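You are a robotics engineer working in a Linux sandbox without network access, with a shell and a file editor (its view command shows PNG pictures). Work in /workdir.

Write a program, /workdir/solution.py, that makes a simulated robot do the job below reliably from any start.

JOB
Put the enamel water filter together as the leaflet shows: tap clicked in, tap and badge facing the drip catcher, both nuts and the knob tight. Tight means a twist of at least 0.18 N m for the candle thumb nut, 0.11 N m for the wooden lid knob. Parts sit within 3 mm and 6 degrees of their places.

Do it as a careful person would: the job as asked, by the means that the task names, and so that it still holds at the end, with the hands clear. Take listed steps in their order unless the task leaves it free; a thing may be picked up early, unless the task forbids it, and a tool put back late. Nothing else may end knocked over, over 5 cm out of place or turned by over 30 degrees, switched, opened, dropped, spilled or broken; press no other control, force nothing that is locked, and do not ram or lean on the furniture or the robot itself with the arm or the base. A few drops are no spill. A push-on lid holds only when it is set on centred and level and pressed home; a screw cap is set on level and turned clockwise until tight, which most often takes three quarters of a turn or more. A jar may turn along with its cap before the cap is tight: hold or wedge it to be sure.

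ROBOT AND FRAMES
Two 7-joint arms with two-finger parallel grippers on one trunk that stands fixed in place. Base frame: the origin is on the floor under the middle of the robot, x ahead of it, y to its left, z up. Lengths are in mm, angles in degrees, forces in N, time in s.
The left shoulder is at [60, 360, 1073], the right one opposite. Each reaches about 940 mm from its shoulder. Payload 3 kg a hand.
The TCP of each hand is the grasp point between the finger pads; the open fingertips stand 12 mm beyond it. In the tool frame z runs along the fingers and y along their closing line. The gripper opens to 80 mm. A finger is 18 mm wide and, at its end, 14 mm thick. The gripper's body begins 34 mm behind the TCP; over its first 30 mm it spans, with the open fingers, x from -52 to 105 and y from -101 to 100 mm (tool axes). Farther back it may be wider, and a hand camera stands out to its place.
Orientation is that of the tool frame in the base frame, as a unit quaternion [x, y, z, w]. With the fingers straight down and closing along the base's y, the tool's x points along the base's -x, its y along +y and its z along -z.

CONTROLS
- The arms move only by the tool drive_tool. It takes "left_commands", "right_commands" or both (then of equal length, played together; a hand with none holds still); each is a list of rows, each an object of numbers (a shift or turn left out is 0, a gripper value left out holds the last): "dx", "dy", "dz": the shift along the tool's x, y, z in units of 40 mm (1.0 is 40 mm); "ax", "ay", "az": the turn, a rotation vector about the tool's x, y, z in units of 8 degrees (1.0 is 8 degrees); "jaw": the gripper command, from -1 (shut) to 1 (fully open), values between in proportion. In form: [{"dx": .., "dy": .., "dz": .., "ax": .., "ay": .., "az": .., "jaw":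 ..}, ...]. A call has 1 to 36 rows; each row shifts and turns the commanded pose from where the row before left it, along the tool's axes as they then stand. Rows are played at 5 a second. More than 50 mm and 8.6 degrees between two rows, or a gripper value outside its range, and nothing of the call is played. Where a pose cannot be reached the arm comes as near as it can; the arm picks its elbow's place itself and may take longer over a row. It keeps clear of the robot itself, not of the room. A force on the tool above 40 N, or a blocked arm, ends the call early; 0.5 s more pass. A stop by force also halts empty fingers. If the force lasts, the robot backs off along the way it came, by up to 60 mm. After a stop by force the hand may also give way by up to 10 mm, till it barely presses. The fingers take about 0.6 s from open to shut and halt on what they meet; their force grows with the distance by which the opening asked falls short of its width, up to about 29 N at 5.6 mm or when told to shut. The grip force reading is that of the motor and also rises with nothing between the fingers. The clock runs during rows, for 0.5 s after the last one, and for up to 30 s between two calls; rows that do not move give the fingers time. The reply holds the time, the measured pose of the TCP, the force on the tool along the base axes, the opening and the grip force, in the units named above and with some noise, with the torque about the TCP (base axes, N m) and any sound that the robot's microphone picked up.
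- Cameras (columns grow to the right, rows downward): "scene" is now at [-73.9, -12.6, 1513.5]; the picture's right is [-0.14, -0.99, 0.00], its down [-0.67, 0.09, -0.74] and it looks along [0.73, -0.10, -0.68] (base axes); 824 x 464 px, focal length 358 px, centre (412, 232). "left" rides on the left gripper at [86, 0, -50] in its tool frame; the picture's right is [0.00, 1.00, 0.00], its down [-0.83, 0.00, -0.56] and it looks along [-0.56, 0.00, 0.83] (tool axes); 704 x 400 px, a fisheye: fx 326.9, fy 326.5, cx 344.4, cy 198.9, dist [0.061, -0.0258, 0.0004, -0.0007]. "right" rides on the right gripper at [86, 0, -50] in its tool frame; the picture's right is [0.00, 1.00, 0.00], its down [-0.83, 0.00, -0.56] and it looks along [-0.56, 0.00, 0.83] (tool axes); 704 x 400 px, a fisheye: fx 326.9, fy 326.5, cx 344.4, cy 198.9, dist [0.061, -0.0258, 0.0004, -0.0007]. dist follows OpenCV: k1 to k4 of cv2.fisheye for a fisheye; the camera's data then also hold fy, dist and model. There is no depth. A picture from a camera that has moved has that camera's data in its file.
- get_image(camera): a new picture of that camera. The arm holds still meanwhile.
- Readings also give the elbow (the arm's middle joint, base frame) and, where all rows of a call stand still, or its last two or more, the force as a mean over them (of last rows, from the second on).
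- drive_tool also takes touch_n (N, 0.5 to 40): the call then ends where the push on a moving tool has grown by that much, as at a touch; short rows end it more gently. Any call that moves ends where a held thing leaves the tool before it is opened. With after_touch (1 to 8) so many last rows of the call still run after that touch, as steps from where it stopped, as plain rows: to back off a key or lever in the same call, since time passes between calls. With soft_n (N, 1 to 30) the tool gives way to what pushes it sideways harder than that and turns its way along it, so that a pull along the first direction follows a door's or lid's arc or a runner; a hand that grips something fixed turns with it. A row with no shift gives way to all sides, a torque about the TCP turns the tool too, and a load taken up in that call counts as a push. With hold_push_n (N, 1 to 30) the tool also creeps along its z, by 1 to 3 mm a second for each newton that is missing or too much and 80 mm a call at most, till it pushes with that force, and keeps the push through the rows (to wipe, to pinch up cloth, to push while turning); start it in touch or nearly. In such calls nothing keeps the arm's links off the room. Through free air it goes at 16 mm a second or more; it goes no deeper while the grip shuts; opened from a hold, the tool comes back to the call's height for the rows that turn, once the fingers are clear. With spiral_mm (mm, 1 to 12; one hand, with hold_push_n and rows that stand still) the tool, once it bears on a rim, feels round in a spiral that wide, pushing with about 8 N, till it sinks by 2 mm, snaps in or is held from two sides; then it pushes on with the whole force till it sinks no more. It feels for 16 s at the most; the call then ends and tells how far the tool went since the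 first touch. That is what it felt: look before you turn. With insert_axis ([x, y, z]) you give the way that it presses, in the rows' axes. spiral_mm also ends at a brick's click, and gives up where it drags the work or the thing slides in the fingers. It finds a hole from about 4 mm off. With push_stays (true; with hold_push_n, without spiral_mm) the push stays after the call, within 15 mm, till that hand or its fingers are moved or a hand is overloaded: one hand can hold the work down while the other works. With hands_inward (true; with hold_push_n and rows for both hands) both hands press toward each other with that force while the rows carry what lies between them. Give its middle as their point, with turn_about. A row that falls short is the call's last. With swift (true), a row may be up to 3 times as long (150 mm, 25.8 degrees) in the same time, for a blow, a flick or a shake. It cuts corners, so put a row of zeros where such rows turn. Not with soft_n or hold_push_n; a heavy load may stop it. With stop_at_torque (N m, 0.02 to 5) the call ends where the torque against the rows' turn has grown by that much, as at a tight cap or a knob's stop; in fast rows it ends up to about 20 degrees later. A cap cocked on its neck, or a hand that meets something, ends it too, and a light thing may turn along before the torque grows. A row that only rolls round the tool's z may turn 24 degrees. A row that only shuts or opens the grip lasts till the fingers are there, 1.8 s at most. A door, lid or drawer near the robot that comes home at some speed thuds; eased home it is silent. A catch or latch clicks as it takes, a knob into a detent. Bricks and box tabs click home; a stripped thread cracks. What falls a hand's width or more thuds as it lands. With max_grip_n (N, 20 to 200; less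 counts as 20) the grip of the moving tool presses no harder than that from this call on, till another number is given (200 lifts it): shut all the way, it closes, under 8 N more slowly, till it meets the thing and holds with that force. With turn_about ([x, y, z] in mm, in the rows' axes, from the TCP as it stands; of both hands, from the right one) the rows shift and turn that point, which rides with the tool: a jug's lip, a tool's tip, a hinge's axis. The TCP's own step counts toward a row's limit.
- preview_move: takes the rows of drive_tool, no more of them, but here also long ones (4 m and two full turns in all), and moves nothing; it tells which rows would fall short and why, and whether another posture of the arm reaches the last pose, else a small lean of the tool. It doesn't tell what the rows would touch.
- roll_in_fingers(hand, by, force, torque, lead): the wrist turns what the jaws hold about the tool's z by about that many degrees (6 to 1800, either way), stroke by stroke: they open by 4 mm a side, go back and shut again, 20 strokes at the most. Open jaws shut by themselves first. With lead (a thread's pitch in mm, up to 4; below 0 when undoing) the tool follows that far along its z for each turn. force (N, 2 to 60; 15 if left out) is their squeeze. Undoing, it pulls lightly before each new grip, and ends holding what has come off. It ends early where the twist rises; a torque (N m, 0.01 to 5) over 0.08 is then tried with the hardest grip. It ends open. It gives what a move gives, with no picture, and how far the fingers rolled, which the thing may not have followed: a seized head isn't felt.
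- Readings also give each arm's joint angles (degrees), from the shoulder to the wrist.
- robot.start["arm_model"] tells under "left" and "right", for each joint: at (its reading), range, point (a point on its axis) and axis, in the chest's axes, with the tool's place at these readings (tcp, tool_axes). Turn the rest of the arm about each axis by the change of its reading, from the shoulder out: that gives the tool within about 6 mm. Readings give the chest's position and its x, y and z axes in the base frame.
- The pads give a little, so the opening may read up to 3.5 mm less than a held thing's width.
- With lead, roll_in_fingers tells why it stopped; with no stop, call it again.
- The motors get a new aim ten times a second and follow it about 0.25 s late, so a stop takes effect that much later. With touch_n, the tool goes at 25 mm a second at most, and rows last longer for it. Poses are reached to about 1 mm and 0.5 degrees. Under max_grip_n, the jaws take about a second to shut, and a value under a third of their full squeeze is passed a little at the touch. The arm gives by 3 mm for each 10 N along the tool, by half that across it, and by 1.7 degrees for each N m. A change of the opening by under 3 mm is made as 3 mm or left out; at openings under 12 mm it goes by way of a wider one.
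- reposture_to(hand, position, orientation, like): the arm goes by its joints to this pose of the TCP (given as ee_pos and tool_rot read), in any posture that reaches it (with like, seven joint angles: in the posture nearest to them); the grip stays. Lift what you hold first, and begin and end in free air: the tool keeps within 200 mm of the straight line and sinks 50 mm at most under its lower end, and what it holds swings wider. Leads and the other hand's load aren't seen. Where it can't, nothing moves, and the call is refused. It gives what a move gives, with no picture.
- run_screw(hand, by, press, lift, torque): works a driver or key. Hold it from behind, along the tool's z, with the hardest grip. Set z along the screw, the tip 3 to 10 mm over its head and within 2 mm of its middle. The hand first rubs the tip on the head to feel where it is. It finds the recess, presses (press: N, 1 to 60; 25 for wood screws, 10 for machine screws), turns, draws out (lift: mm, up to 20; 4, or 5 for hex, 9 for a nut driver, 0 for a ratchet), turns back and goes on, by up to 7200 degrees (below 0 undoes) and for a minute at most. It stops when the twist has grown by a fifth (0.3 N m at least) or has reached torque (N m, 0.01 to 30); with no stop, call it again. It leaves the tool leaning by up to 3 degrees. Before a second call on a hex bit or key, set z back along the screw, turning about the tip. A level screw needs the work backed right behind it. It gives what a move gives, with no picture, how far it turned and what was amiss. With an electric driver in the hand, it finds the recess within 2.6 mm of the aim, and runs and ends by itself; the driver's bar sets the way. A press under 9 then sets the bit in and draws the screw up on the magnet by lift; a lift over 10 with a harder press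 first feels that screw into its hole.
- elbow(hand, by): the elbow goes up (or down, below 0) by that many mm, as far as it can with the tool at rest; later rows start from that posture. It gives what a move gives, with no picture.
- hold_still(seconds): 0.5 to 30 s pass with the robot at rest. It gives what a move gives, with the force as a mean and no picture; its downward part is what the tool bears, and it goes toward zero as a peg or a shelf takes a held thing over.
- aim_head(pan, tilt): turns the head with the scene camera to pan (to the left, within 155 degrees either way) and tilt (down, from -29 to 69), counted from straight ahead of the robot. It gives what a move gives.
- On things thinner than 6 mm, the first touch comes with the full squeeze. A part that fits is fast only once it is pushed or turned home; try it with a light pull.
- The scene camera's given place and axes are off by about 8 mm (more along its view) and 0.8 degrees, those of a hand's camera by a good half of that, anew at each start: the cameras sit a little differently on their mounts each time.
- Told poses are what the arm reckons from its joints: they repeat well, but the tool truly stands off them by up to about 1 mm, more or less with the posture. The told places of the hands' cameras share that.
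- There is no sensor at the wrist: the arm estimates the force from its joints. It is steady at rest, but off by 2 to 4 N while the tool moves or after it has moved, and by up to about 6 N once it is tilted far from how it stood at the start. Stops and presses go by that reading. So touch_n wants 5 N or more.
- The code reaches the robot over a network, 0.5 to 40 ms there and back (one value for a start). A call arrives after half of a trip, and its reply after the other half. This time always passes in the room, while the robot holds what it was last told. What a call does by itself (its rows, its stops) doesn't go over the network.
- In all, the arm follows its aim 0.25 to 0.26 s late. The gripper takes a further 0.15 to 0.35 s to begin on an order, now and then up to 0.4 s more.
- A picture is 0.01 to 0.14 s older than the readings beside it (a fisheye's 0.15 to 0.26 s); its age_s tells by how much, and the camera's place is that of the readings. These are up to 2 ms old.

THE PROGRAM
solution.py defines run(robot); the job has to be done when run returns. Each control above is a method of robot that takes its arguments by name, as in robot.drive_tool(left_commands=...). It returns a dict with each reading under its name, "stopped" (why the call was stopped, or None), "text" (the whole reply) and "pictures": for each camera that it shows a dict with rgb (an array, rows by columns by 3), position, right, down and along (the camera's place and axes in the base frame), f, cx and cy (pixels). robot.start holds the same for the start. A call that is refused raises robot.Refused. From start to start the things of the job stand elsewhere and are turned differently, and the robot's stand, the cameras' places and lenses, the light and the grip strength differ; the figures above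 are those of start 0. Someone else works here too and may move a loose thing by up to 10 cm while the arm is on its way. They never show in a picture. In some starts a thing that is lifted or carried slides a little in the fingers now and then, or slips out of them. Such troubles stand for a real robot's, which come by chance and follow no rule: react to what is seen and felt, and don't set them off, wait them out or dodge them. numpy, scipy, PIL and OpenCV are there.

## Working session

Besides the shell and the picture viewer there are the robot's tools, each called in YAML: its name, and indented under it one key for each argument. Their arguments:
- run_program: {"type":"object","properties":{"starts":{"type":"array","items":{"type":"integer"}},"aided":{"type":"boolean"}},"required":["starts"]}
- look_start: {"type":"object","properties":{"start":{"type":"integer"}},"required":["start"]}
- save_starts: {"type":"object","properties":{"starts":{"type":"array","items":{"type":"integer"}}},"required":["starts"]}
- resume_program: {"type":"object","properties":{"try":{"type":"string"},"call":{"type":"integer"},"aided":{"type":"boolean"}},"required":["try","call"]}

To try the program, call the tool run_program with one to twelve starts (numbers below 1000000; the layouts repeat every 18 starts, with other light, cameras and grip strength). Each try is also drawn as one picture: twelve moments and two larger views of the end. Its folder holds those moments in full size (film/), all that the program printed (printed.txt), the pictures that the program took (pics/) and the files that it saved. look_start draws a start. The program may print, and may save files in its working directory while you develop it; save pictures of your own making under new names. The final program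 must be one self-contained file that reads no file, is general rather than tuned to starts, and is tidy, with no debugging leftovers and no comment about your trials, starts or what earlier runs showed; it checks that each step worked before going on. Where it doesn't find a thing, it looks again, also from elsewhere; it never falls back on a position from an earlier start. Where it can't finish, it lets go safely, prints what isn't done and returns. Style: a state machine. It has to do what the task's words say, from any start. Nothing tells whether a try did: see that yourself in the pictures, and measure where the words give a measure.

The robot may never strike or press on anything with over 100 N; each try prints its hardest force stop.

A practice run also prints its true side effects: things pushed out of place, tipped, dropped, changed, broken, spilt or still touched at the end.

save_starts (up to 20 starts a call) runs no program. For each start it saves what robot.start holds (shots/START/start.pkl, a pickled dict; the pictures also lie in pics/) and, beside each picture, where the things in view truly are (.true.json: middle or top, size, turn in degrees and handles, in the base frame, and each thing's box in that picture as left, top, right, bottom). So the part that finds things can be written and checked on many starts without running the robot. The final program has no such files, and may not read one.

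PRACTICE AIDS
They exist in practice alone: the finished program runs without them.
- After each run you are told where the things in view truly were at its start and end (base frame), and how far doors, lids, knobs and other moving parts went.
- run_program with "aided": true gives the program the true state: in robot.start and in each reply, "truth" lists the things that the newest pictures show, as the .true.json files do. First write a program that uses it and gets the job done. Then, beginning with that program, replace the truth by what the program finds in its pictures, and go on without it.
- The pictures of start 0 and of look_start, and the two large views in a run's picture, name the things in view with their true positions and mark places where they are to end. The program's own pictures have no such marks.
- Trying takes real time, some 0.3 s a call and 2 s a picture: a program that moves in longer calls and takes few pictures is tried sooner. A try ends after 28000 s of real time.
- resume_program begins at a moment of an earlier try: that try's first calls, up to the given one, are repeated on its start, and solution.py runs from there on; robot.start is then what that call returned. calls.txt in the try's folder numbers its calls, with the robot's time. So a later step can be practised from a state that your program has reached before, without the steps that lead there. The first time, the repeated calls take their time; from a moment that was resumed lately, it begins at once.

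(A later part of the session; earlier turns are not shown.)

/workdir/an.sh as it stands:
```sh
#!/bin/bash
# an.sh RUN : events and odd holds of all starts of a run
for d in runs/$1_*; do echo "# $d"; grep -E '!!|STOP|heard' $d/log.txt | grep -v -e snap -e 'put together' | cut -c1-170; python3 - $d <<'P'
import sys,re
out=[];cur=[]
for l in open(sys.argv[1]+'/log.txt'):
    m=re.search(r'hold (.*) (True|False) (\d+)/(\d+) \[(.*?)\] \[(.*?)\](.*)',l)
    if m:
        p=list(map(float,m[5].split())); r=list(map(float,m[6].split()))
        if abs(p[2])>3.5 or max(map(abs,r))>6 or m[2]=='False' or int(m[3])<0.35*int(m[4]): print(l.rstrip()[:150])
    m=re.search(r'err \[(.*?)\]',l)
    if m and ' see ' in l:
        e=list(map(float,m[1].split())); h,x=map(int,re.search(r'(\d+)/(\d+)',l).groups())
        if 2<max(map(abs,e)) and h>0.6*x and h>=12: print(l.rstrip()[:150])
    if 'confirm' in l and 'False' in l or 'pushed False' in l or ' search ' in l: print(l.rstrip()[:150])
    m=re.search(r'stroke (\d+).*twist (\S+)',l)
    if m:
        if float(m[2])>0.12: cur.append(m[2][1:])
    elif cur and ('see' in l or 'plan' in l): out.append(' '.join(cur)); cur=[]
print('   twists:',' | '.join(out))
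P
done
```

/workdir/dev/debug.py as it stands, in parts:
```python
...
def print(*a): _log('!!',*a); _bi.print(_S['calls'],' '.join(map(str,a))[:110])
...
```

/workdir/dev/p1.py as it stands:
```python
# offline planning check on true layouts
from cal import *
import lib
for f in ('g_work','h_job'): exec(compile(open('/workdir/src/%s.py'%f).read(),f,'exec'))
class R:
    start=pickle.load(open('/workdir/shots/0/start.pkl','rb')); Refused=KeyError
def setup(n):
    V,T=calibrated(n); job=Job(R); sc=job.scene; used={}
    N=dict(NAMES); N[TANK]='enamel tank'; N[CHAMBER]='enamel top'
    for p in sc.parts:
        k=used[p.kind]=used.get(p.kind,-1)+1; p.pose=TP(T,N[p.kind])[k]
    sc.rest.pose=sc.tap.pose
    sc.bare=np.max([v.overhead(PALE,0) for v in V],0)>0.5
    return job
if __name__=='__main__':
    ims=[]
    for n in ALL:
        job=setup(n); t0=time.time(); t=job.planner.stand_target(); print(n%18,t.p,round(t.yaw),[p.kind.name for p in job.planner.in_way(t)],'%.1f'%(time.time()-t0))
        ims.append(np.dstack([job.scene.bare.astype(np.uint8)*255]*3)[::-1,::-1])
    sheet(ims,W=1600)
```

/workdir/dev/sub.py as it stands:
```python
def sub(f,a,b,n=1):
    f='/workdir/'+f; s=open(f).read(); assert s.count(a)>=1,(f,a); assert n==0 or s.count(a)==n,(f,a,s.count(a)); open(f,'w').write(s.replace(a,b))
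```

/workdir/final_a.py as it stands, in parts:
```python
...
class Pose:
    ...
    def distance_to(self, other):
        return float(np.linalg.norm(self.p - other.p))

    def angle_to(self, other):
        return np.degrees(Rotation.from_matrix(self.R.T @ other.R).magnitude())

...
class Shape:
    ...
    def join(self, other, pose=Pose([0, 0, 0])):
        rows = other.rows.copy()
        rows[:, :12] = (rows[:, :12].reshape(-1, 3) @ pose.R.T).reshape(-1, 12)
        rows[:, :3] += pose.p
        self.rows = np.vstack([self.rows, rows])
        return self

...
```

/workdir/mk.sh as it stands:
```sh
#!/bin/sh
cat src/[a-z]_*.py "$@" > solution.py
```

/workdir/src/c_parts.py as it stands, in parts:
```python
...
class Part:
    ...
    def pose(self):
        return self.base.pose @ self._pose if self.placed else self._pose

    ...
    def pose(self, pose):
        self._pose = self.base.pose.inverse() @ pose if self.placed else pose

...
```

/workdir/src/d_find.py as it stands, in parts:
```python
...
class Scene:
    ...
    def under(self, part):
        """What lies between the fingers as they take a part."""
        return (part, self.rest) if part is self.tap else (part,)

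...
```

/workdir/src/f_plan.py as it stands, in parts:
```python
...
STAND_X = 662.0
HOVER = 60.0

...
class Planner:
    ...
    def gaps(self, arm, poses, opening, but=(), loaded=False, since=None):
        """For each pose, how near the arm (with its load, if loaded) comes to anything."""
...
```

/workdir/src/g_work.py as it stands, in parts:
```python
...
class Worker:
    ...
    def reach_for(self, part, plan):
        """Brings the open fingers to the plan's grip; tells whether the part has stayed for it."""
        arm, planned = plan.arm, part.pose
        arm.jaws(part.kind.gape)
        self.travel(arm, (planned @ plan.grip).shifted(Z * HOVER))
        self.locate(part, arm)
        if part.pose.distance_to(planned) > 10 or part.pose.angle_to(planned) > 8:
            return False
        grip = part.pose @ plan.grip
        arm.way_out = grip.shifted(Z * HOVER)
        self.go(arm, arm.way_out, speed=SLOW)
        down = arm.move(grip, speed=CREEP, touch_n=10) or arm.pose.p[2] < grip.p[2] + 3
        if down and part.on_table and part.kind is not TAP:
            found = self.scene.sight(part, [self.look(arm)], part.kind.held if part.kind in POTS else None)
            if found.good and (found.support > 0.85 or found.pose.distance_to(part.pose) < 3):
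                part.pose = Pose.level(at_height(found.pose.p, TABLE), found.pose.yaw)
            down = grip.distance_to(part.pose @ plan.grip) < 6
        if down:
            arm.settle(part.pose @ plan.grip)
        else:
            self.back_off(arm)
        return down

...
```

run_program:
  starts: [1020,1021,1022,1023,1024,1025,1026,1027,1028,1029,1030,1031]

```text
start 1020: the program ran to its end; ended at 1915 s after 1152 calls; force stops 0; side effects: none; picture: runs/069_start1020/film.png
truly, at the start (base frame, mm): oak filter stand middle [775.0, 77.0, 767.0], turned -92.0 degrees; drip catcher middle [672.0, 333.0, 741.0], turned -71.0 degrees; enamel tank middle [839.0, 308.0, 790.0], turned -71.0 degrees; enamel top chamber middle [914.0, -175.0, 790.0], turned 27.0 degrees; candle seal middle [662.0, -77.0, 735.0], turned -28.0 degrees; filter candle middle [595.0, -345.0, 766.0], turned -76.0 degrees; candle seal middle [780.0, -349.0, 735.0], turned -176.0 degrees; filter candle middle [715.0, -144.0, 766.0], turned -140.0 degrees; enamel lid middle [770.0, 559.0, 755.0], turned 103.0 degrees; push-in tap middle [614.0, 437.0, 772.0], turned -55.0 degrees; candle thumb nut middle [593.0, -58.0, 737.0], turned 168.0 degrees; candle thumb nut middle [596.0, -121.0, 737.0], turned 144.0 degrees; wooden lid knob middle [660.0, -297.0, 741.0], turned 63.0 degrees; tap rest middle [608.0, 432.0, 742.0], turned -55.0 degrees
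truly, at the end (base frame, mm): oak filter stand middle [664.0, -5.0, 767.0], turned -82.0 degrees; drip catcher middle [561.0, -18.0, 755.0], turned -82.0 degrees; enamel tank middle [708.0, 2.0, 856.0], turned -81.0 degrees; enamel top chamber middle [708.0, 2.0, 966.0], turned -82.0 degrees; enamel lid middle [709.0, 2.0, 1044.0], turned 17.0 degrees; push-in tap middle [591.0, -16.0, 837.0], turned -81.0 degrees; wooden lid knob middle [709.0, 2.0, 1070.0], turned 156.0 degrees; tap rest middle [608.0, 432.0, 742.0], turned -55.0 degrees
truly, parts that move: yellow mailer right inner wall turns from 90 (shut) to 0 (open) degrees: 0 at the start, 0 to 0 on the way, 0 at the end
1152 The water filter is put together.

start 1021: the program ran to its end; ended at 1664 s after 991 calls; force stops 0; side effects: none; picture: runs/069_start1021/film.png
truly, at the start (base frame, mm): oak filter stand middle [763.0, -54.0, 767.0], turned -90.0 degrees; drip catcher middle [597.0, 178.0, 741.0], turned 100.0 degrees; enamel tank middle [798.0, 165.0, 790.0], turned -90.0 degrees; enamel top chamber middle [809.0, -301.0, 790.0], turned -89.0 degrees; candle seal middle [624.0, 90.0, 735.0], turned -140.0 degrees; filter candle middle [612.0, -533.0, 766.0], turned 85.0 degrees; candle seal middle [567.0, -208.0, 735.0], turned 114.0 degrees; filter candle middle [738.0, -440.0, 766.0], turned 164.0 degrees; enamel lid middle [820.0, 420.0, 755.0], turned 66.0 degrees; push-in tap middle [609.0, 280.0, 772.0], turned -73.0 degrees; candle thumb nut middle [575.0, -86.0, 737.0], turned 136.0 degrees; candle thumb nut middle [777.0, -520.0, 737.0], turned 43.0 degrees; wooden lid knob middle [670.0, -386.0, 741.0], turned -99.0 degrees; tap rest middle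 [601.0, 277.0, 742.0], turned -73.0 degrees
truly, at the end (base frame, mm): oak filter stand middle [665.0, -68.0, 767.0], turned -89.0 degrees; drip catcher middle [561.0, -68.0, 755.0], turned 91.0 degrees; enamel tank middle [709.0, -67.0, 856.0], turned -88.0 degrees; enamel top chamber middle [708.0, -68.0, 966.0], turned -91.0 degrees; enamel lid middle [708.0, -67.0, 1044.0], turned 32.0 degrees; push-in tap middle [591.0, -71.0, 837.0], turned -88.0 degrees; wooden lid knob middle [708.0, -67.0, 1070.0], turned -120.0 degrees; tap rest middle [601.0, 277.0, 742.0], turned -73.0 degrees; bean packet middle [728.0, 690.0, 750.0], turned -6.0 degrees
truly, parts that move: yellow mailer right inner wall turns from 90 (shut) to 0 (open) degrees: 0 at the start, 0 to 0 on the way, 0 at the end
991 The water filter is put together.

start 1022: the program ran to its end; ended at 1977 s after 1246 calls; force stops 0; side effects: none; picture: runs/069_start1022/film.png
truly, at the start (base frame, mm): oak filter stand middle [784.0, -18.0, 767.0], turned -85.0 degrees; drip catcher middle [626.0, 234.0, 741.0], turned 122.0 degrees; enamel tank middle [833.0, 204.0, 790.0], turned -88.0 degrees; enamel top chamber middle [794.0, -270.0, 790.0], turned -93.0 degrees; candle seal middle [648.0, -409.0, 735.0], turned 20.0 degrees; filter candle middle [651.0, -171.0, 766.0], turned -169.0 degrees; candle seal middle [550.0, -372.0, 735.0], turned -60.0 degrees; filter candle middle [790.0, -429.0, 766.0], turned 26.0 degrees; enamel lid middle [828.0, 454.0, 755.0], turned -140.0 degrees; push-in tap middle [640.0, 366.0, 772.0], turned -103.0 degrees; candle thumb nut middle [651.0, -336.0, 737.0], turned -140.0 degrees; candle thumb nut middle [670.0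, -533.0, 737.0], turned -129.0 degrees; wooden lid knob middle [622.0, -246.0, 741.0], turned -127.0 degrees; tap rest middle [632.0, 368.0, 742.0], turned -103.0 degrees
truly, at the end (base frame, mm): oak filter stand middle [665.0, -28.0, 767.0], turned -89.0 degrees; drip catcher middle [561.0, -30.0, 755.0], turned 91.0 degrees; enamel tank middle [709.0, -26.0, 856.0], turned -88.0 degrees; enamel top chamber middle [709.0, -28.0, 966.0], turned -89.0 degrees; enamel lid middle [709.0, -29.0, 1044.0], turned 160.0 degrees; push-in tap middle [591.0, -31.0, 837.0], turned -88.0 degrees; wooden lid knob middle [709.0, -29.0, 1070.0], turned -97.0 degrees; tap rest middle [632.0, 368.0, 742.0], turned -103.0 degrees; bean packet middle [728.0, 740.0, 750.0], turned -6.0 degrees
63 place_catcher: the stand is not where it was seen last
1246 The water filter is put together.

start 1023: the program ran to its end; ended at 1786 s after 1065 calls; force stops 0; side effects: none; picture: runs/069_start1023/film.png
truly, at the start (base frame, mm): oak filter stand middle [764.0, 96.0, 767.0], turned -86.0 degrees; drip catcher middle [577.0, 307.0, 741.0], turned 125.0 degrees; enamel tank middle [757.0, 343.0, 790.0], turned 86.0 degrees; enamel top chamber middle [916.0, -125.0, 790.0], turned 6.0 degrees; candle seal middle [679.0, -96.0, 735.0], turned -44.0 degrees; filter candle middle [698.0, -395.0, 766.0], turned -87.0 degrees; candle seal middle [577.0, 49.0, 735.0], turned 52.0 degrees; filter candle middle [694.0, -174.0, 766.0], turned -140.0 degrees; enamel lid middle [728.0, 617.0, 755.0], turned 52.0 degrees; push-in tap middle [605.0, 423.0, 772.0], turned -61.0 degrees; candle thumb nut middle [576.0, 151.0, 737.0], turned -167.0 degrees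; candle thumb nut middle [574.0, -325.0, 737.0], turned -51.0 degrees; wooden lid knob middle [834.0, -328.0, 741.0], turned -4.0 degrees; tap rest middle [598.0, 419.0, 742.0], turned -61.0 degrees
truly, at the end (base frame, mm): oak filter stand middle [665.0, 5.0, 767.0], turned -82.0 degrees; drip catcher middle [562.0, -10.0, 755.0], turned -82.0 degrees; enamel tank middle [709.0, 11.0, 856.0], turned -82.0 degrees; enamel top chamber middle [709.0, 10.0, 966.0], turned -83.0 degrees; enamel lid middle [709.0, 9.0, 1044.0], turned -33.0 degrees; push-in tap middle [592.0, -6.0, 837.0], turned -82.0 degrees; wooden lid knob middle [709.0, 9.0, 1070.0], turned 1.0 degrees; tap rest middle [598.0, 419.0, 742.0], turned -61.0 degrees
truly, parts that move: yellow mailer right inner wall turns from 90 (shut) to 0 (open) degrees: 0 at the start, 0 to 0 on the way, 0 at the end
1065 The water filter is put together.

start 1024: the program ran to its end; ended at 1703 s after 993 calls; force stops 0; side effects: none; picture: runs/069_start1024/film.png
truly, at the start (base frame, mm): oak filter stand middle [825.0, -84.0, 767.0], turned -76.0 degrees; drip catcher middle [589.0, 19.0, 741.0], turned -20.0 degrees; enamel tank middle [806.0, 170.0, 790.0], turned -3.0 degrees; enamel top chamber middle [818.0, -327.0, 790.0], turned -95.0 degrees; candle seal middle [602.0, -203.0, 735.0], turned -101.0 degrees; filter candle middle [704.0, -554.0, 766.0], turned -76.0 degrees; candle seal middle [685.0, -328.0, 735.0], turned -78.0 degrees; filter candle middle [667.0, -388.0, 766.0], turned -93.0 degrees; enamel lid middle [746.0, 415.0, 755.0], turned 87.0 degrees; push-in tap middle [606.0, 199.0, 772.0], turned -126.0 degrees; candle thumb nut middle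 [769.0, -453.0, 737.0], turned 86.0 degrees; candle thumb nut middle [624.0, -104.0, 737.0], turned -171.0 degrees; wooden lid knob middle [614.0, -265.0, 741.0], turned -21.0 degrees; tap rest middle [600.0, 203.0, 742.0], turned -126.0 degrees
truly, at the end (base frame, mm): oak filter stand middle [665.0, -50.0, 767.0], turned -96.0 degrees; drip catcher middle [561.0, -38.0, 755.0], turned 84.0 degrees; enamel tank middle [709.0, -54.0, 856.0], turned -94.0 degrees; enamel top chamber middle [707.0, -55.0, 966.0], turned -96.0 degrees; enamel lid middle [708.0, -55.0, 1044.0], turned 46.0 degrees; push-in tap middle [591.0, -45.0, 837.0], turned -94.0 degrees; wooden lid knob middle [708.0, -55.0, 1070.0], turned 58.0 degrees; bean packet middle [728.0, 640.0, 750.0], turned -6.0 degrees
truly, parts that move: yellow mailer right inner wall turns from 90 (shut) to 0 (open) degrees: 0 at the start, 0 to 0 on the way, 0 at the end
993 The water filter is put together.

start 1025: the program ran to its end; ended at 1792 s after 1071 calls; force stops 0; side effects: none; picture: runs/069_start1025/film.png
truly, at the start (base frame, mm): oak filter stand middle [839.0, 36.0, 767.0], turned -85.0 degrees; drip catcher middle [640.0, 255.0, 741.0], turned 32.0 degrees; enamel tank middle [820.0, 288.0, 790.0], turned 9.0 degrees; enamel top chamber middle [815.0, -234.0, 790.0], turned 153.0 degrees; candle seal middle [652.0, 38.0, 735.0], turned -100.0 degrees; filter candle middle [653.0, -340.0, 766.0], turned -138.0 degrees; candle seal middle [568.0, -435.0, 735.0], turned -178.0 degrees; filter candle middle [621.0, -238.0, 766.0], turned -54.0 degrees; enamel lid middle [717.0, 530.0, 755.0], turned -95.0 degrees; push-in tap middle [634.0, 371.0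, 772.0], turned -91.0 degrees; candle thumb nut middle [580.0, -167.0, 737.0], turned -166.0 degrees; candle thumb nut middle [597.0, -78.0, 737.0], turned 124.0 degrees; wooden lid knob middle [559.0, -16.0, 741.0], turned -18.0 degrees; tap rest middle [626.0, 371.0, 742.0], turned -91.0 degrees
truly, at the end (base frame, mm): oak filter stand middle [664.0, -29.0, 767.0], turned -89.0 degrees; drip catcher middle [560.0, -30.0, 755.0], turned -89.0 degrees; enamel tank middle [708.0, -27.0, 856.0], turned -90.0 degrees; enamel top chamber middle [708.0, -29.0, 966.0], turned -89.0 degrees; enamel lid middle [708.0, -28.0, 1044.0], turned -156.0 degrees; push-in tap middle [590.0, -27.0, 837.0], turned -90.0 degrees; wooden lid knob middle [708.0, -28.0, 1070.0], turned 14.0 degrees; tap rest middle [626.0, 371.0, 742.0], turned -91.0 degrees
1071 The water filter is put together.

start 1026: the program ran to its end; ended at 1739 s after 1041 calls; force stops 0; side effects: none; picture: runs/069_start1026/film.png
truly, at the start (base frame, mm): oak filter stand middle [812.0, -127.0, 767.0], turned -88.0 degrees; drip catcher middle [629.0, 91.0, 741.0], turned -79.0 degrees; enamel tank middle [853.0, 143.0, 790.0], turned -139.0 degrees; enamel top chamber middle [807.0, -337.0, 790.0], turned -89.0 degrees; candle seal middle [595.0, -37.0, 735.0], turned -99.0 degrees; filter candle middle [656.0, -389.0, 766.0], turned -82.0 degrees; candle seal middle [804.0, -525.0, 735.0], turned 121.0 degrees; filter candle middle [887.0, -560.0, 766.0], turned -118.0 degrees; enamel lid middle [816.0, 416.0, 755.0], turned 157.0 degrees; push-in tap middle [686.0, 185.0, 772.0], turned -109.0 degrees; candle thumb nut middle [608.0, -241.0, 737.0], turned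 -161.0 degrees; candle thumb nut middle [741.0, -558.0, 737.0], turned -172.0 degrees; wooden lid knob middle [673.0, -605.0, 741.0], turned -35.0 degrees
truly, at the end (base frame, mm): oak filter stand middle [664.0, -82.0, 767.0], turned -90.0 degrees; drip catcher middle [560.0, -82.0, 755.0], turned -90.0 degrees; enamel tank middle [708.0, -82.0, 856.0], turned -90.0 degrees; enamel top chamber middle [708.0, -83.0, 966.0], turned -90.0 degrees; enamel lid middle [709.0, -83.0, 1044.0], turned 125.0 degrees; push-in tap middle [590.0, -82.0, 837.0], turned -90.0 degrees; wooden lid knob middle [709.0, -83.0, 1070.0], turned 8.0 degrees; bean packet middle [728.0, 640.0, 750.0], turned -6.0 degrees
truly, parts that move: yellow mailer right inner wall turns from 90 (shut) to 0 (open) degrees: 0 at the start, 0 to 0 on the way, 0 at the end
1041 The water filter is put together.

start 1027: the program ran to its end; ended at 1881 s after 1113 calls; force stops 1, the hardest at 40 N; side effects: none; picture: runs/069_start1027/film.png
truly, at the start (base frame, mm): oak filter stand middle [769.0, 41.0, 767.0], turned -87.0 degrees; drip catcher middle [574.0, 310.0, 741.0], turned -89.0 degrees; enamel tank middle [818.0, 308.0, 790.0], turned -106.0 degrees; enamel top chamber middle [833.0, -172.0, 790.0], turned -92.0 degrees; candle seal middle [583.0, -61.0, 735.0], turned 13.0 degrees; filter candle middle [738.0, -372.0, 766.0], turned -11.0 degrees; candle seal middle [674.0, -234.0, 735.0], turned -14.0 degrees; filter candle middle [627.0, -134.0, 766.0], turned -55.0 degrees; enamel lid middle [745.0, 581.0, 755.0], turned 152.0 degrees; push-in tap middle [615.0, 412.0, 772.0], turned -104.0 degrees; candle thumb nut middle [585.0, 23.0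, 737.0], turned -75.0 degrees; candle thumb nut middle [635.0, -373.0, 737.0], turned 100.0 degrees; wooden lid knob middle [866.0, -330.0, 741.0], turned 96.0 degrees; tap rest middle [607.0, 414.0, 742.0], turned -104.0 degrees
truly, at the end (base frame, mm): oak filter stand middle [667.0, 20.0, 767.0], turned -84.0 degrees; drip catcher middle [563.0, 10.0, 755.0], turned -84.0 degrees; enamel tank middle [710.0, 25.0, 856.0], turned -84.0 degrees; enamel top chamber middle [711.0, 26.0, 966.0], turned -84.0 degrees; enamel lid middle [712.0, 25.0, 1044.0], turned 65.0 degrees; push-in tap middle [592.0, 13.0, 837.0], turned -84.0 degrees; wooden lid knob middle [712.0, 25.0, 1070.0], turned 59.0 degrees; tap rest middle [607.0, 414.0, 742.0], turned -104.0 degrees
truly, parts that move: yellow mailer right inner wall turns from 90 (shut) to 0 (open) degrees: 0 at the start, 0 to 0 on the way, 0 at the end
57 place_stand: the right hand stopped on its way: stopped in row 13 (right hand): the force on the tool passed i
1113 The water filter is put together.

start 1028: the program ran to its end; ended at 1911 s after 1142 calls; force stops 0; side effects: none; picture: runs/069_start1028/film.png
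truly, at the start (base frame, mm): oak filter stand middle [791.0, 102.0, 767.0], turned -86.0 degrees; drip catcher middle [563.0, 249.0, 741.0], turned -82.0 degrees; enamel tank middle [886.0, 333.0, 790.0], turned -86.0 degrees; enamel top chamber middle [929.0, -167.0, 790.0], turned -32.0 degrees; candle seal middle [552.0, -81.0, 735.0], turned -156.0 degrees; filter candle middle [931.0, -332.0, 766.0], turned -50.0 degrees; candle seal middle [632.0, -358.0, 735.0], turned -169.0 degrees; filter candle middle [575.0, -230.0, 766.0], turned -107.0 degrees; enamel lid middle [827.0, 582.0, 755.0], turned 94.0 degrees; push-in tap middle [721.0, 326.0, 772.0], turned -127.0 degrees; candle thumb nut middle [591.0, 131.0, 737.0], turned 1.0 degrees; candle thumb nut middle [718.0, -118.0, 737.0], turned 2.0 degrees; wooden lid knob middle [774.0, -216.0, 741.0], turned -166.0 degrees; tap rest middle [714.0, 331.0, 742.0], turned -127.0 degrees
truly, at the end (base frame, mm): oak filter stand middle [665.0, -31.0, 767.0], turned -86.0 degrees; drip catcher middle [562.0, -38.0, 755.0], turned -87.0 degrees; enamel tank middle [709.0, -28.0, 856.0], turned -86.0 degrees; enamel top chamber middle [708.0, -28.0, 966.0], turned -86.0 degrees; enamel lid middle [708.0, -29.0, 1044.0], turned 17.0 degrees; push-in tap middle [592.0, -37.0, 837.0], turned -86.0 degrees; wooden lid knob middle [708.0, -29.0, 1070.0], turned -149.0 degrees; tap rest middle [714.0, 331.0, 742.0], turned -127.0 degrees
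97 place_stand: the candle seal has met something on its way down
1142 The water filter is put together.

start 1029: the program ran to its end; ended at 1635 s after 980 calls; force stops 0; side effects: none; picture: runs/069_start1029/film.png
truly, at the start (base frame, mm): oak filter stand middle [749.0, -21.0, 767.0], turned -86.0 degrees; drip catcher middle [644.0, 161.0, 741.0], turned -108.0 degrees; enamel tank middle [867.0, 218.0, 790.0], turned -79.0 degrees; enamel top chamber middle [886.0, -240.0, 790.0], turned -1.0 degrees; candle seal middle [680.0, -347.0, 735.0], turned 58.0 degrees; filter candle middle [733.0, -210.0, 766.0], turned -129.0 degrees; candle seal middle [753.0, -481.0, 735.0], turned 164.0 degrees; filter candle middle [592.0, -249.0, 766.0], turned 36.0 degrees; enamel lid middle [799.0, 433.0, 755.0], turned 178.0 degrees; push-in tap middle [682.0, 292.0, 772.0], turned -95.0 degrees; candle thumb nut middle [619.0, -171.0, 737.0], turned -117.0 degrees; candle thumb nut middle [626.0, -448.0, 737.0], turned 77.0 degrees; wooden lid knob middle [755.0, -311.0, 741.0], turned 12.0 degrees; tap rest middle [674.0, 293.0, 742.0], turned -95.0 degrees
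truly, at the end (base frame, mm): oak filter stand middle [664.0, -19.0, 767.0], turned -90.0 degrees; drip catcher middle [560.0, -18.0, 755.0], turned 90.0 degrees; enamel tank middle [708.0, -19.0, 856.0], turned -90.0 degrees; enamel top chamber middle [708.0, -20.0, 966.0], turned -89.0 degrees; enamel lid middle [709.0, -20.0, 1044.0], turned -112.0 degrees; push-in tap middle [590.0, -20.0, 837.0], turned -90.0 degrees; wooden lid knob middle [709.0, -20.0, 1070.0], turned 6.0 degrees; tap rest middle [674.0, 293.0, 742.0], turned -95.0 degrees; bean packet middle [728.0, 740.0, 750.0], turned -6.0 degrees
980 The water filter is put together.

start 1030: the program ran to its end; ended at 1714 s after 1052 calls; force stops 0; side effects: none; picture: runs/069_start1030/film.png
truly, at the start (base frame, mm): oak filter stand middle [776.0, -110.0, 767.0], turned -90.0 degrees; drip catcher middle [625.0, 61.0, 741.0], turned 67.0 degrees; enamel tank middle [876.0, 120.0, 790.0], turned -103.0 degrees; enamel top chamber middle [875.0, -346.0, 790.0], turned -160.0 degrees; candle seal middle [596.0, -253.0, 735.0], turned 95.0 degrees; filter candle middle [655.0, -370.0, 766.0], turned -133.0 degrees; candle seal middle [841.0, -493.0, 735.0], turned -144.0 degrees; filter candle middle [691.0, -502.0, 766.0], turned 140.0 degrees; enamel lid middle [722.0, 355.0, 755.0], turned -79.0 degrees; push-in tap middle [607.0, 177.0, 772.0], turned -112.0 degrees; candle thumb nut middle [591.0, -189.0, 737.0], turned 30.0 degrees; candle thumb nut middle [573.0, -468.0, 737.0], turned -126.0 degrees; wooden lid knob middle [613.0, -611.0, 741.0], turned -79.0 degrees; tap rest middle [600.0, 180.0, 742.0], turned -112.0 degrees
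truly, at the end (base frame, mm): oak filter stand middle [665.0, -110.0, 767.0], turned -90.0 degrees; drip catcher middle [561.0, -110.0, 755.0], turned 90.0 degrees; enamel tank middle [709.0, -109.0, 856.0], turned -88.0 degrees; enamel top chamber middle [708.0, -109.0, 966.0], turned -91.0 degrees; enamel lid middle [707.0, -109.0, 1044.0], turned -178.0 degrees; push-in tap middle [591.0, -114.0, 837.0], turned -88.0 degrees; wooden lid knob middle [707.0, -109.0, 1070.0], turned -13.0 degrees; bean packet middle [728.0, 640.0, 750.0], turned -6.0 degrees
truly, parts that move: yellow mailer right inner wall turns from 90 (shut) to 0 (open) degrees: 0 at the start, 0 to 0 on the way, 0 at the end
1052 The water filter is put together.

start 1031: the program ran to its end; ended at 1762 s after 1051 calls; force stops 0; side effects: none; picture: runs/069_start1031/film.png
truly, at the start (base frame, mm): oak filter stand middle [776.0, 90.0, 767.0], turned -90.0 degrees; drip catcher middle [608.0, 270.0, 741.0], turned 20.0 degrees; enamel tank middle [803.0, 307.0, 790.0], turned -92.0 degrees; enamel top chamber middle [889.0, -171.0, 790.0], turned -21.0 degrees; candle seal middle [651.0, -84.0, 735.0], turned -33.0 degrees; filter candle middle [582.0, -45.0, 766.0], turned -119.0 degrees; candle seal middle [583.0, 157.0, 735.0], turned 59.0 degrees; filter candle middle [628.0, -154.0, 766.0], turned -41.0 degrees; enamel lid middle [801.0, 549.0, 755.0], turned -135.0 degrees; push-in tap middle [624.0, 451.0, 772.0], turned -92.0 degrees; candle thumb nut middle [728.0, -194.0, 737.0], turned 9.0 degrees; candle thumb nut middle [617.0, -340.0, 737.0], turned -172.0 degrees; wooden lid knob middle [691.0, -311.0, 741.0], turned 60.0 degrees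; tap rest middle [616.0, 451.0, 742.0], turned -92.0 degrees
truly, at the end (base frame, mm): oak filter stand middle [665.0, -5.0, 767.0], turned -88.0 degrees; drip catcher middle [561.0, -6.0, 755.0], turned -88.0 degrees; enamel tank middle [709.0, -3.0, 856.0], turned -87.0 degrees; enamel top chamber middle [710.0, -4.0, 966.0], turned -89.0 degrees; enamel lid middle [711.0, -4.0, 1044.0], turned 149.0 degrees; push-in tap middle [591.0, -9.0, 837.0], turned -87.0 degrees; wooden lid knob middle [711.0, -4.0, 1070.0], turned -136.0 degrees; tap rest middle [616.0, 451.0, 742.0], turned -92.0 degrees
1051 The water filter is put together.
```

```bash
cd /workdir; ./an.sh 069; echo; grep -a -B14 -A8 "force on the tool" runs/069_start1027/log.txt | cut -c1-170 | head -40; echo; grep -a -B12 -A8 "met something" runs/069_start1028/log.txt | cut -c1-170
```

```text
# runs/069_start1020
  35   76     search thumb nut True {} [553.   -1.9 730. ] tilt 0.0
   twists: .21 .17 .22 .19 .28 | .17 .31 | .15 .28
# runs/069_start1021
 381  645     search thumb nut True {} [ 580.4 -266.5  730. ] tilt 0.0
   twists: .24 .44 | .32 | .15 .23 .15 .33
# runs/069_start1022
  63  123 !! place_catcher: the stand is not where it was seen last
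  53  107     search stand False {} [665.1 -27.4 730. ] tilt 0.0
  63  123     search stand False {} [665.1 -27.4 730. ] tilt 0.0
  67  130     search stand False {} [665.1 -27.4 730. ] tilt 0.0
  73  142     search stand False {} [665.1 -27.4 730. ] tilt 0.0
   twists: .13 .26 .18 .37 | .16 .22 .22 .14 .23 | .19 .17 .22 .25
# runs/069_start1023
   twists: .22 .17 .32 | .24 .38 | .30
# runs/069_start1024
   twists: .27 .20 .27 | .20 .30 | .16 .17 .20 .23
# runs/069_start1025
 226  396    pushed False [561.7 -30.  840.1] [-4.8 -0.2  2.8]
   twists: .20 .31 | .22 .29 | .13 .18 .19
# runs/069_start1026
 921 1542     STOP stopped in row 5 (right hand): it sank and bears again, or is held from two sides; the commanded pose is now t
  82  163     search stand False {} [662.7 -83.3 730. ] tilt 0.0
  82  163     search thumb nut False {} [ 741.4 -559.2  730. ] tilt 0.0
   twists: .37 | .16 .17 .23 .42 | .35
# runs/069_start1027
  57  119     STOP stopped in row 13 (right hand): the force on the tool passed its limit at 40 N (the readings are from after th
  57  119 !! place_stand: the right hand stopped on its way: stopped in row 13 (right hand): the force on the tool passed its limit at 40 N (the readings are from after t
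 236  401    pushed False [565.8  10.3 839.8] [-0.9  2.1 -1.3]
   twists: .18 .27 .51 | .13 .24 .22 | .27
# runs/069_start1028
  97  184 !! place_stand: the candle seal has met something on its way down
   twists: .14 .16 .36 | .18 .27 .32 | .16 .23 .35
# runs/069_start1029
 784 1317     search lid False {} [798.  433.1 730. ] tilt 0.0
 784 1317     search lid False {} [798.  433.1 730. ] tilt 0.0
 787 1320     search lid True {} [724.3 416.  730. ] tilt 0.0
   twists: .19 .32 | .17 .30 | .16 .22 .31
# runs/069_start1030
  83  160     search candle seal False {} [ 596.  -253.5  730. ] tilt 0.0
 154  261     search candle seal False {} [ 596.  -253.5  730. ] tilt 0.0
 167  283     search filter candle False {} [ 690.7 -503.5  730. ] tilt 0.0
   twists: .15 .27 .36 | .24 .25 | .15 .15 .22 .25
# runs/069_start1031
 242  420    pushed False [560.8 -13.  838.5] [-5.2  0.  -2. ]
   twists: .24 .31 | .22 .25 | .25

  30   39     yaw top chamber True -2.3 
  30   39   stock missing []
  30   39 == stand_up
  30   39 == place_stand
  30   39   target [662.  10. 730.] 6 ['thumb nut', 'candle seal']
  30   39   plan thumb nut 3.5 left [585.  22. 746.] yaw 15 lean 0 -> [650. 210. 746.] yaw 0 lean 0
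  35   78     see thumb nut 60/60 [585.1  22.6 730.3]  
  39   85     see thumb nut 59/60 [585.1  22.6 730.3]  
  45   92    route 585,22,780 585,152,780 585,152,781 650,210,781 650,210,781
  48   97     hold thumb nut True 54/54 [0.1 0.  0. ] [-0.1  0.1 -0.1] 
  50  104    lowered to 0.1 above [650.2 209.6 746.1] F [-0.6  0.4 -0.2] open 29.0
  54  109     see thumb nut 60/60 [649.6 209.8 730.3]  
  54  109   target [662.  10. 730.] 6 ['candle seal']
  54  109   plan candle seal 4.0 right [583. -62. 744.] yaw -30 lean 0 -> [ 668. -474.  744.] yaw 60 lean 0
  57  119     STOP stopped in row 13 (right hand): the force on the tool passed its limit at 40 N (the readings are from after th
  57  119 !! place_stand: the right hand stopped on its way: stopped in row 13 (right hand): the force on the tool passed its limit at 40 N (the readings are from after t
  57  119 == recover
  57  119 == take_stock
  86  158     yaw tank True -15.8 
  86  158     yaw top chamber True -2.4 
  86  158   stock missing []
  86  158 == stand_up
  86  158 == place_stand
  86  158   target [662.  20. 730.] 6 ['candle seal']

  58  118     see thumb nut 60/60 [590.2 130.2 730.6]  
  62  125     see thumb nut 60/60 [590.3 130.4 730.6]  
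  68  132    route 590,130,781 620,182,781 620,182,796 649,444,796 649,444,780
  71  138     hold thumb nut True 54/54 [-0.8 -0.1 -0.5] [-0.2  0.1  0.2] 
  73  146    lowered to 0.4 above [650.1 444.3 745.9] F [ 1.3  1.2 -0.9] open 29.2
  77  150     see thumb nut 60/60 [649.2 443.8 730.4]  
  77  150   target [662. -30. 730.] 0 ['candle seal']
  77  150   plan candle seal 2.8 right [552. -82. 744.] yaw 45 lean 0 -> [ 686. -258.  744.] yaw 150 lean 0
  83  161     see candle seal 60/60 [552.1 -81.3 730.2]  
  87  167     see candle seal 60/60 [552.  -81.4 730.4]  
  93  174    route 551,-81,778 611,-81,778 611,-81,793 686,-258,793 686,-258,777
  96  182     hold candle seal True 38/48 [-0.6 -0.  -1.3] [ 0.3 -0.   0. ] 
  97  184 !! place_stand: the candle seal has met something on its way down
  97  184 == recover
  98  185    route 686,-258,802 621,-145,802 621,-145,802 551,-81,802 551,-81,777
 101  194     hold candle seal True 40/48 [-0.6 -0.  -1.3] [ 0.3 -0.   0. ] 
 103  201    lowered to 0.3 above [551.9 -81.3 742.5] F [-2.2 -0.4  4.3] open 27.8
 107  205     see candle seal 60/60 [552.1 -81.3 730.4]  
 107  205 == take_stock
 136  243     yaw tank True 3.8 
 136  243     yaw top chamber True 58.3 
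```

```bash
cd /workdir; sed -n '53,60p' runs/069_start1027/calls.txt; sed -n '94,99p' runs/069_start1028/calls.txt; cat > dev/x13.py <<'EOF'
def run(robot):
    t=robot.start['text']; _bi.print('\n'.join(l for l in t.splitlines() if not l.startswith(('chest','head')))[:1200])
    robot.get_image(camera='scene'); robot.get_image(camera='right')
EOF
./mk.sh dev/debug.py dev/x13.py
```

```text
53 108.9 s hold_still
54 108.9 s get_image
55 113.4 s drive_tool
56 115.9 s drive_tool
57 119.0 s drive_tool
58 120.8 s drive_tool
59 123.9 s drive_tool
60 124.8 s drive_tool
94 180.8 s drive_tool
95 181.8 s hold_still
96 181.8 s get_image
97 183.9 s drive_tool
98 185.4 s drive_tool
99 192.9 s drive_tool
```

resume_program:
  try: "069_start1027"
  call: 57

```text
start 1027: the program ran to its end; ended at 119 s after 2 calls; force stops 1, the hardest at 40 N; side effects: wf candle1 is still touched; picture: runs/070_start1027/film.png
truly, at the start (base frame, mm): oak filter stand middle [769.0, 41.0, 767.0], turned -87.0 degrees; drip catcher middle [574.0, 310.0, 741.0], turned -89.0 degrees; enamel tank middle [818.0, 308.0, 790.0], turned -106.0 degrees; enamel top chamber middle [833.0, -172.0, 790.0], turned -92.0 degrees; candle seal middle [583.0, -61.0, 735.0], turned 13.0 degrees; filter candle middle [738.0, -372.0, 766.0], turned -11.0 degrees; candle seal middle [674.0, -234.0, 735.0], turned -14.0 degrees; filter candle middle [627.0, -134.0, 766.0], turned -55.0 degrees; enamel lid middle [745.0, 581.0, 755.0], turned 152.0 degrees; push-in tap middle [615.0, 412.0, 772.0], turned -104.0 degrees; candle thumb nut middle [585.0, 23.0, 737.0], turned -75.0 degrees; candle thumb nut middle [635.0, -373.0, 737.0], turned 100.0 degrees; wooden lid knob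 middle [866.0, -330.0, 741.0], turned 96.0 degrees; tap rest middle [607.0, 414.0, 742.0], turned -104.0 degrees
truly, at the end (base frame, mm): oak filter stand middle [769.0, 41.0, 767.0], turned -87.0 degrees; drip catcher middle [574.0, 310.0, 741.0], turned -89.0 degrees; enamel tank middle [818.0, 308.0, 790.0], turned -106.0 degrees; enamel top chamber middle [833.0, -172.0, 790.0], turned -92.0 degrees; candle seal middle [583.0, -61.0, 735.0], turned 13.0 degrees; filter candle middle [738.0, -372.0, 766.0], turned -11.0 degrees; candle seal middle [674.0, -234.0, 735.0], turned -14.0 degrees; filter candle middle [568.0, -128.0, 767.0], turned -60.0 degrees; enamel lid middle [745.0, 581.0, 755.0], turned 152.0 degrees; push-in tap middle [615.0, 412.0, 772.0], turned -104.0 degrees; candle thumb nut middle [650.0, 210.0, 737.0], turned -90.0 degrees; candle thumb nut middle [635.0, -373.0, 737.0], turned 100.0 degrees; wooden lid knob middle [866.0, -330.0, 741.0], turned 96.0 degrees; tap rest middle [607.0, 414.0, 742.0], turned -104.0 degrees
time: 119.0
left_ee_pos: [579.9, 498.1, 1091.9]
left_tool_rot: [-0.001, 1.0, 0.003, 0.0]
left_ft_force: [-0.8, 0.8, -1.4]
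left_ft_torque: [-0.09, -0.11, -0.1]
left_opening: 41.0
left_gripper_force: 0.1
left_joint angles: [-12.6, -2.5, -2.2, 118.4, -0.4, 64.1, -14.6]
left_elbow: [125.9, 378.1, 1392.2]
right_ee_pos: [583.2, -74.6, 814.2]
right_tool_rot: [0.251, 0.968, -0.004, -0.002]
right_ft_force: [-0.5, -0.9, 3.9]
right_ft_torque: [-0.29, -0.03, 0.0]
right_opening: 55.0
right_gripper_force: 0.1
right_joint angles: [25.9, 31.1, 2.7, 116.4, -2.9, 33.1, 59.7]
right_elbow: [269.0, -254.0, 1300.9]
right joints allow a turn about the tool's z of: [100.0, -300.0]
stops so far: 1, the hardest at 40 N
stopped in row 13 (right hand): the force on the tool passed its limit at 40 N (the readings are from after the stop); the commanded pose is now the measured one
```

resume_program:
  try: "069_start1028"
  call: 97

```text
start 1028: the program ran to its end; ended at 184 s after 2 calls; force stops 0; side effects: wf seal0 is still touched; wf candle1 is still touched; picture: runs/071_start1028/film.png
truly, at the start (base frame, mm): oak filter stand middle [791.0, 102.0, 767.0], turned -86.0 degrees; drip catcher middle [563.0, 249.0, 741.0], turned -82.0 degrees; enamel tank middle [886.0, 333.0, 790.0], turned -86.0 degrees; enamel top chamber middle [929.0, -167.0, 790.0], turned -32.0 degrees; candle seal middle [552.0, -81.0, 735.0], turned -156.0 degrees; filter candle middle [931.0, -332.0, 766.0], turned -50.0 degrees; candle seal middle [632.0, -358.0, 735.0], turned -169.0 degrees; filter candle middle [575.0, -230.0, 766.0], turned -107.0 degrees; enamel lid middle [827.0, 582.0, 755.0], turned 94.0 degrees; push-in tap middle [721.0, 326.0, 772.0], turned -127.0 degrees; candle thumb nut middle [591.0, 131.0, 737.0], turned 1.0 degrees; candle thumb nut middle [718.0, -118.0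, 737.0], turned 2.0 degrees; wooden lid knob middle [774.0, -216.0, 741.0], turned -166.0 degrees; tap rest middle [714.0, 331.0, 742.0], turned -127.0 degrees
truly, at the end (base frame, mm): oak filter stand middle [791.0, 102.0, 767.0], turned -86.0 degrees; drip catcher middle [563.0, 249.0, 741.0], turned -82.0 degrees; enamel tank middle [886.0, 333.0, 790.0], turned -86.0 degrees; enamel top chamber middle [929.0, -167.0, 790.0], turned -32.0 degrees; candle seal middle [686.0, -258.0, 760.0], turned -52.0 degrees; filter candle middle [931.0, -332.0, 766.0], turned -50.0 degrees; candle seal middle [632.0, -358.0, 735.0], turned -169.0 degrees; filter candle middle [636.0, -281.0, 766.0], turned -116.0 degrees; enamel lid middle [827.0, 582.0, 755.0], turned 94.0 degrees; push-in tap middle [721.0, 326.0, 772.0], turned -127.0 degrees; candle thumb nut middle [650.0, 444.0, 737.0], turned 1.0 degrees; candle thumb nut middle [758.0, -329.0, 737.0], turned 70.0 degrees; wooden lid knob middle [774.0, -216.0, 741.0], turned -166.0 degrees; tap rest middle [714.0, 331.0, 742.0], turned -127.0 degrees
time: 183.9
left_ee_pos: [578.8, 500.9, 1089.5]
left_tool_rot: [-0.001, 1.0, -0.002, -0.001]
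left_ft_force: [-1.5, -0.4, 0.0]
left_ft_torque: [0.16, -0.16, 0.1]
left_opening: 41.1
left_gripper_force: 0.1
left_joint angles: [-12.9, -2.4, -2.3, 118.6, 0.0, 64.0, -15.1]
left_elbow: [126.9, 379.0, 1392.0]
right_ee_pos: [686.9, -257.8, 766.8]
right_tool_rot: [0.966, -0.258, -0.003, 0.006]
right_ft_force: [-1.6, -0.5, 1.4]
right_ft_torque: [-0.01, -0.13, 0.03]
right_opening: 27.8
right_gripper_force: 29.3
right_joint angles: [-13.4, 45.4, 23.5, 104.1, -28.9, 37.2, -122.6]
right_elbow: [337.9, -392.1, 1241.0]
right joints allow a turn about the tool's z of: [290.0, -100.0]
stopped in row 7 (right hand): the force on the tool changed by as much as was asked; the commanded pose now lies on the row's line, as far along as the tool got
```

```bash
cd /workdir; rm -rf src_bak_069; cp -r src src_bak_069; python3 - <<'EOF'
import sys
sys.path.insert(0,'/workdir/dev')
from sub import sub
sub('src/f_plan.py',"HOVER = 60.0","HOVER = 78.0")
sub('src/g_work.py','''        if part.pose.distance_to(planned) > 10 or part.pose.angle_to(planned) > 8:
            return False
        grip = part.pose @ plan.grip
''','''        grip = part.pose @ plan.grip
        if (part.pose.distance_to(planned) > 10 or part.pose.angle_to(planned) > 8
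                or self.planner.gaps(arm, [grip], part.kind.gape, self.scene.under(part))[0] < -1):
            return False
''')
sub('src/g_work.py','''"""Brings the open fingers to the plan's grip; tells whether the part has stayed for it."""''','''"""Brings the open fingers to the plan's grip; tells whether things still lie as the plan needs."""''')
EOF
grep -n HOVER src/*.py; ./mk.sh dev/debug.py
```

```text
src/f_plan.py:8:HOVER = 78.0
src/f_plan.py:117:        picks = [(self.effort(arm, start @ grip, HOVER, kind.gape, self.scene.under(part)), arm, grip)
src/f_plan.py:139:        return any(self.effort(arm, part.pose @ grip, HOVER, part.kind.gape, self.scene.under(part)) < limit
src/g_work.py:117:        self.travel(arm, (planned @ plan.grip).shifted(Z * HOVER))
src/g_work.py:123:        arm.way_out = grip.shifted(Z * HOVER)
src/g_work.py:229:        arm.way_out = target.shifted(Z * HOVER)
src/g_work.py:299:        costs = [cost + self.planner.effort(arm, goal @ grip, HOVER, part.kind.gape, (part, self.scene.rest))
src/h_job.py:88:        plan = self.planner.transfer(stand, [(0, target)], TABLE + HOVER)
src/h_job.py:380:        plan = self.planner.transfer(handle, [(0, handle.pose.nudged(step, axis))], handle.pose.p[2] + HOVER)
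src/h_job.py:392:            arm.way_out = arm.aim.shifted(Z * HOVER)
```

View /workdir/runs/069_start1027/film.png

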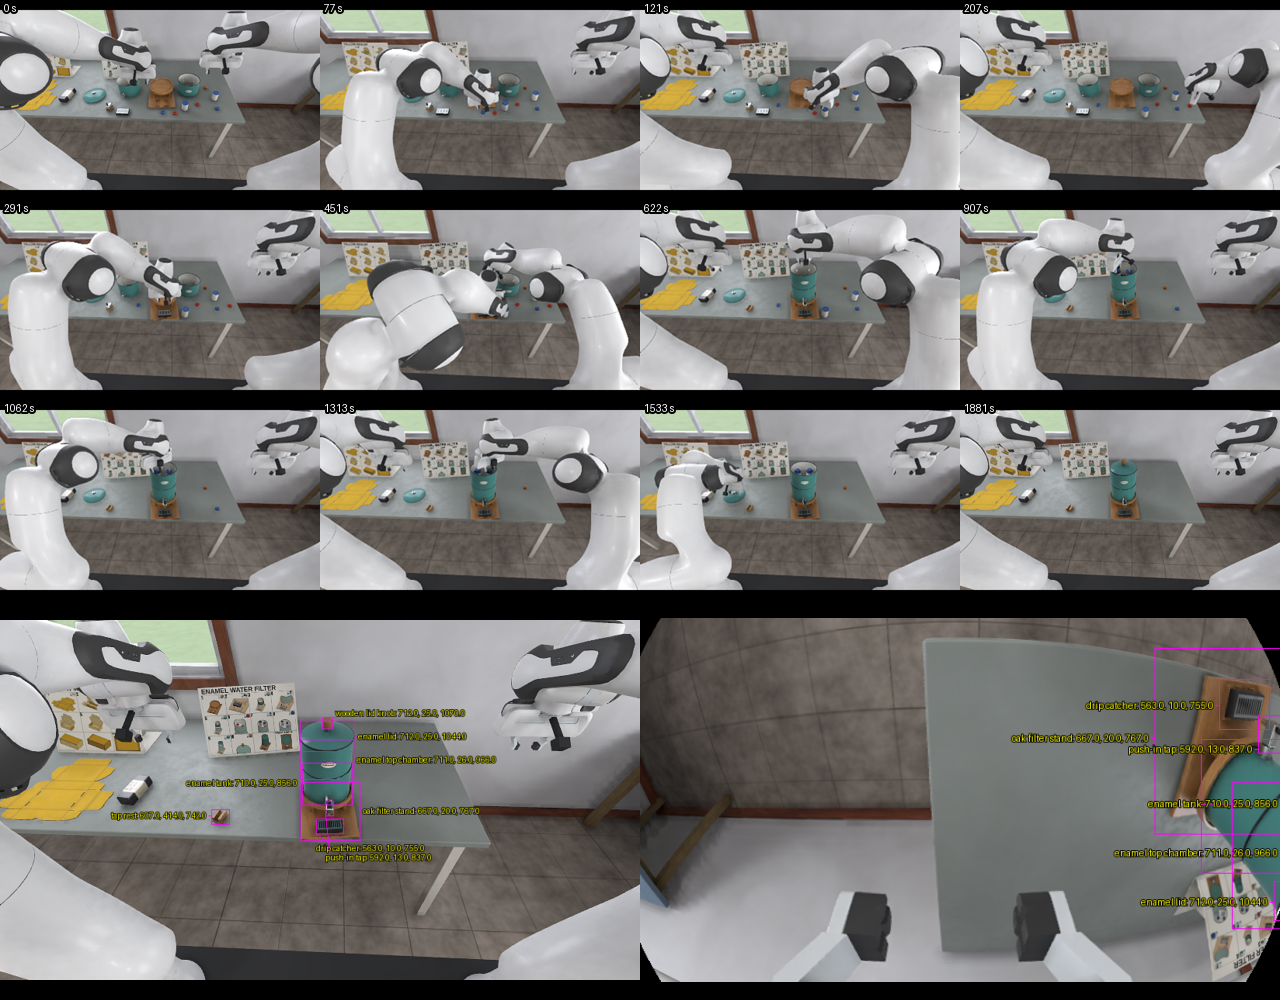

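```bash
cd /workdir/dev; (python3 dry.py 0 0,1,2,3,4,5,6,7,8 > /tmp/d0.txt 2>&1 &  python3 dry.py 0 9,10,11,12,13,14,15,16,17 > /tmp/d1.txt 2>&1; wait); cat /tmp/d0.txt /tmp/d1.txt | cut -c1-22 | tr '\n' '|'; grep -a BAD /tmp/d0.txt /tmp/d1.txt
```

```text
0 0 OK  -80.0 16s rela|2 0 OK  -40.0 25s rela|6 0 OK  -40.0 17s rela|1 0 OK  20.0 22s relay|3 0 OK  -30.0 10s |4 0 OK  -110.0 15s rel|5 0 OK  -10.0 29s rela|7 0 OK  20.0 33s relay|8 0 OK  -50.0 15s rela|15 0 OK  10.0 25s rela|10 0 OK  -80.0 15s rel|16 0 OK  -50.0 16s rel|17 0 OK  -30.0 20s rel|9 0 OK  -40.0 21s rela|11 0 OK  -40.0 18s rel|12 0 OK  -10.0 34s rel|13 0 OK  -60.0 12s rel|14 0 OK  -30.0 11s |
```

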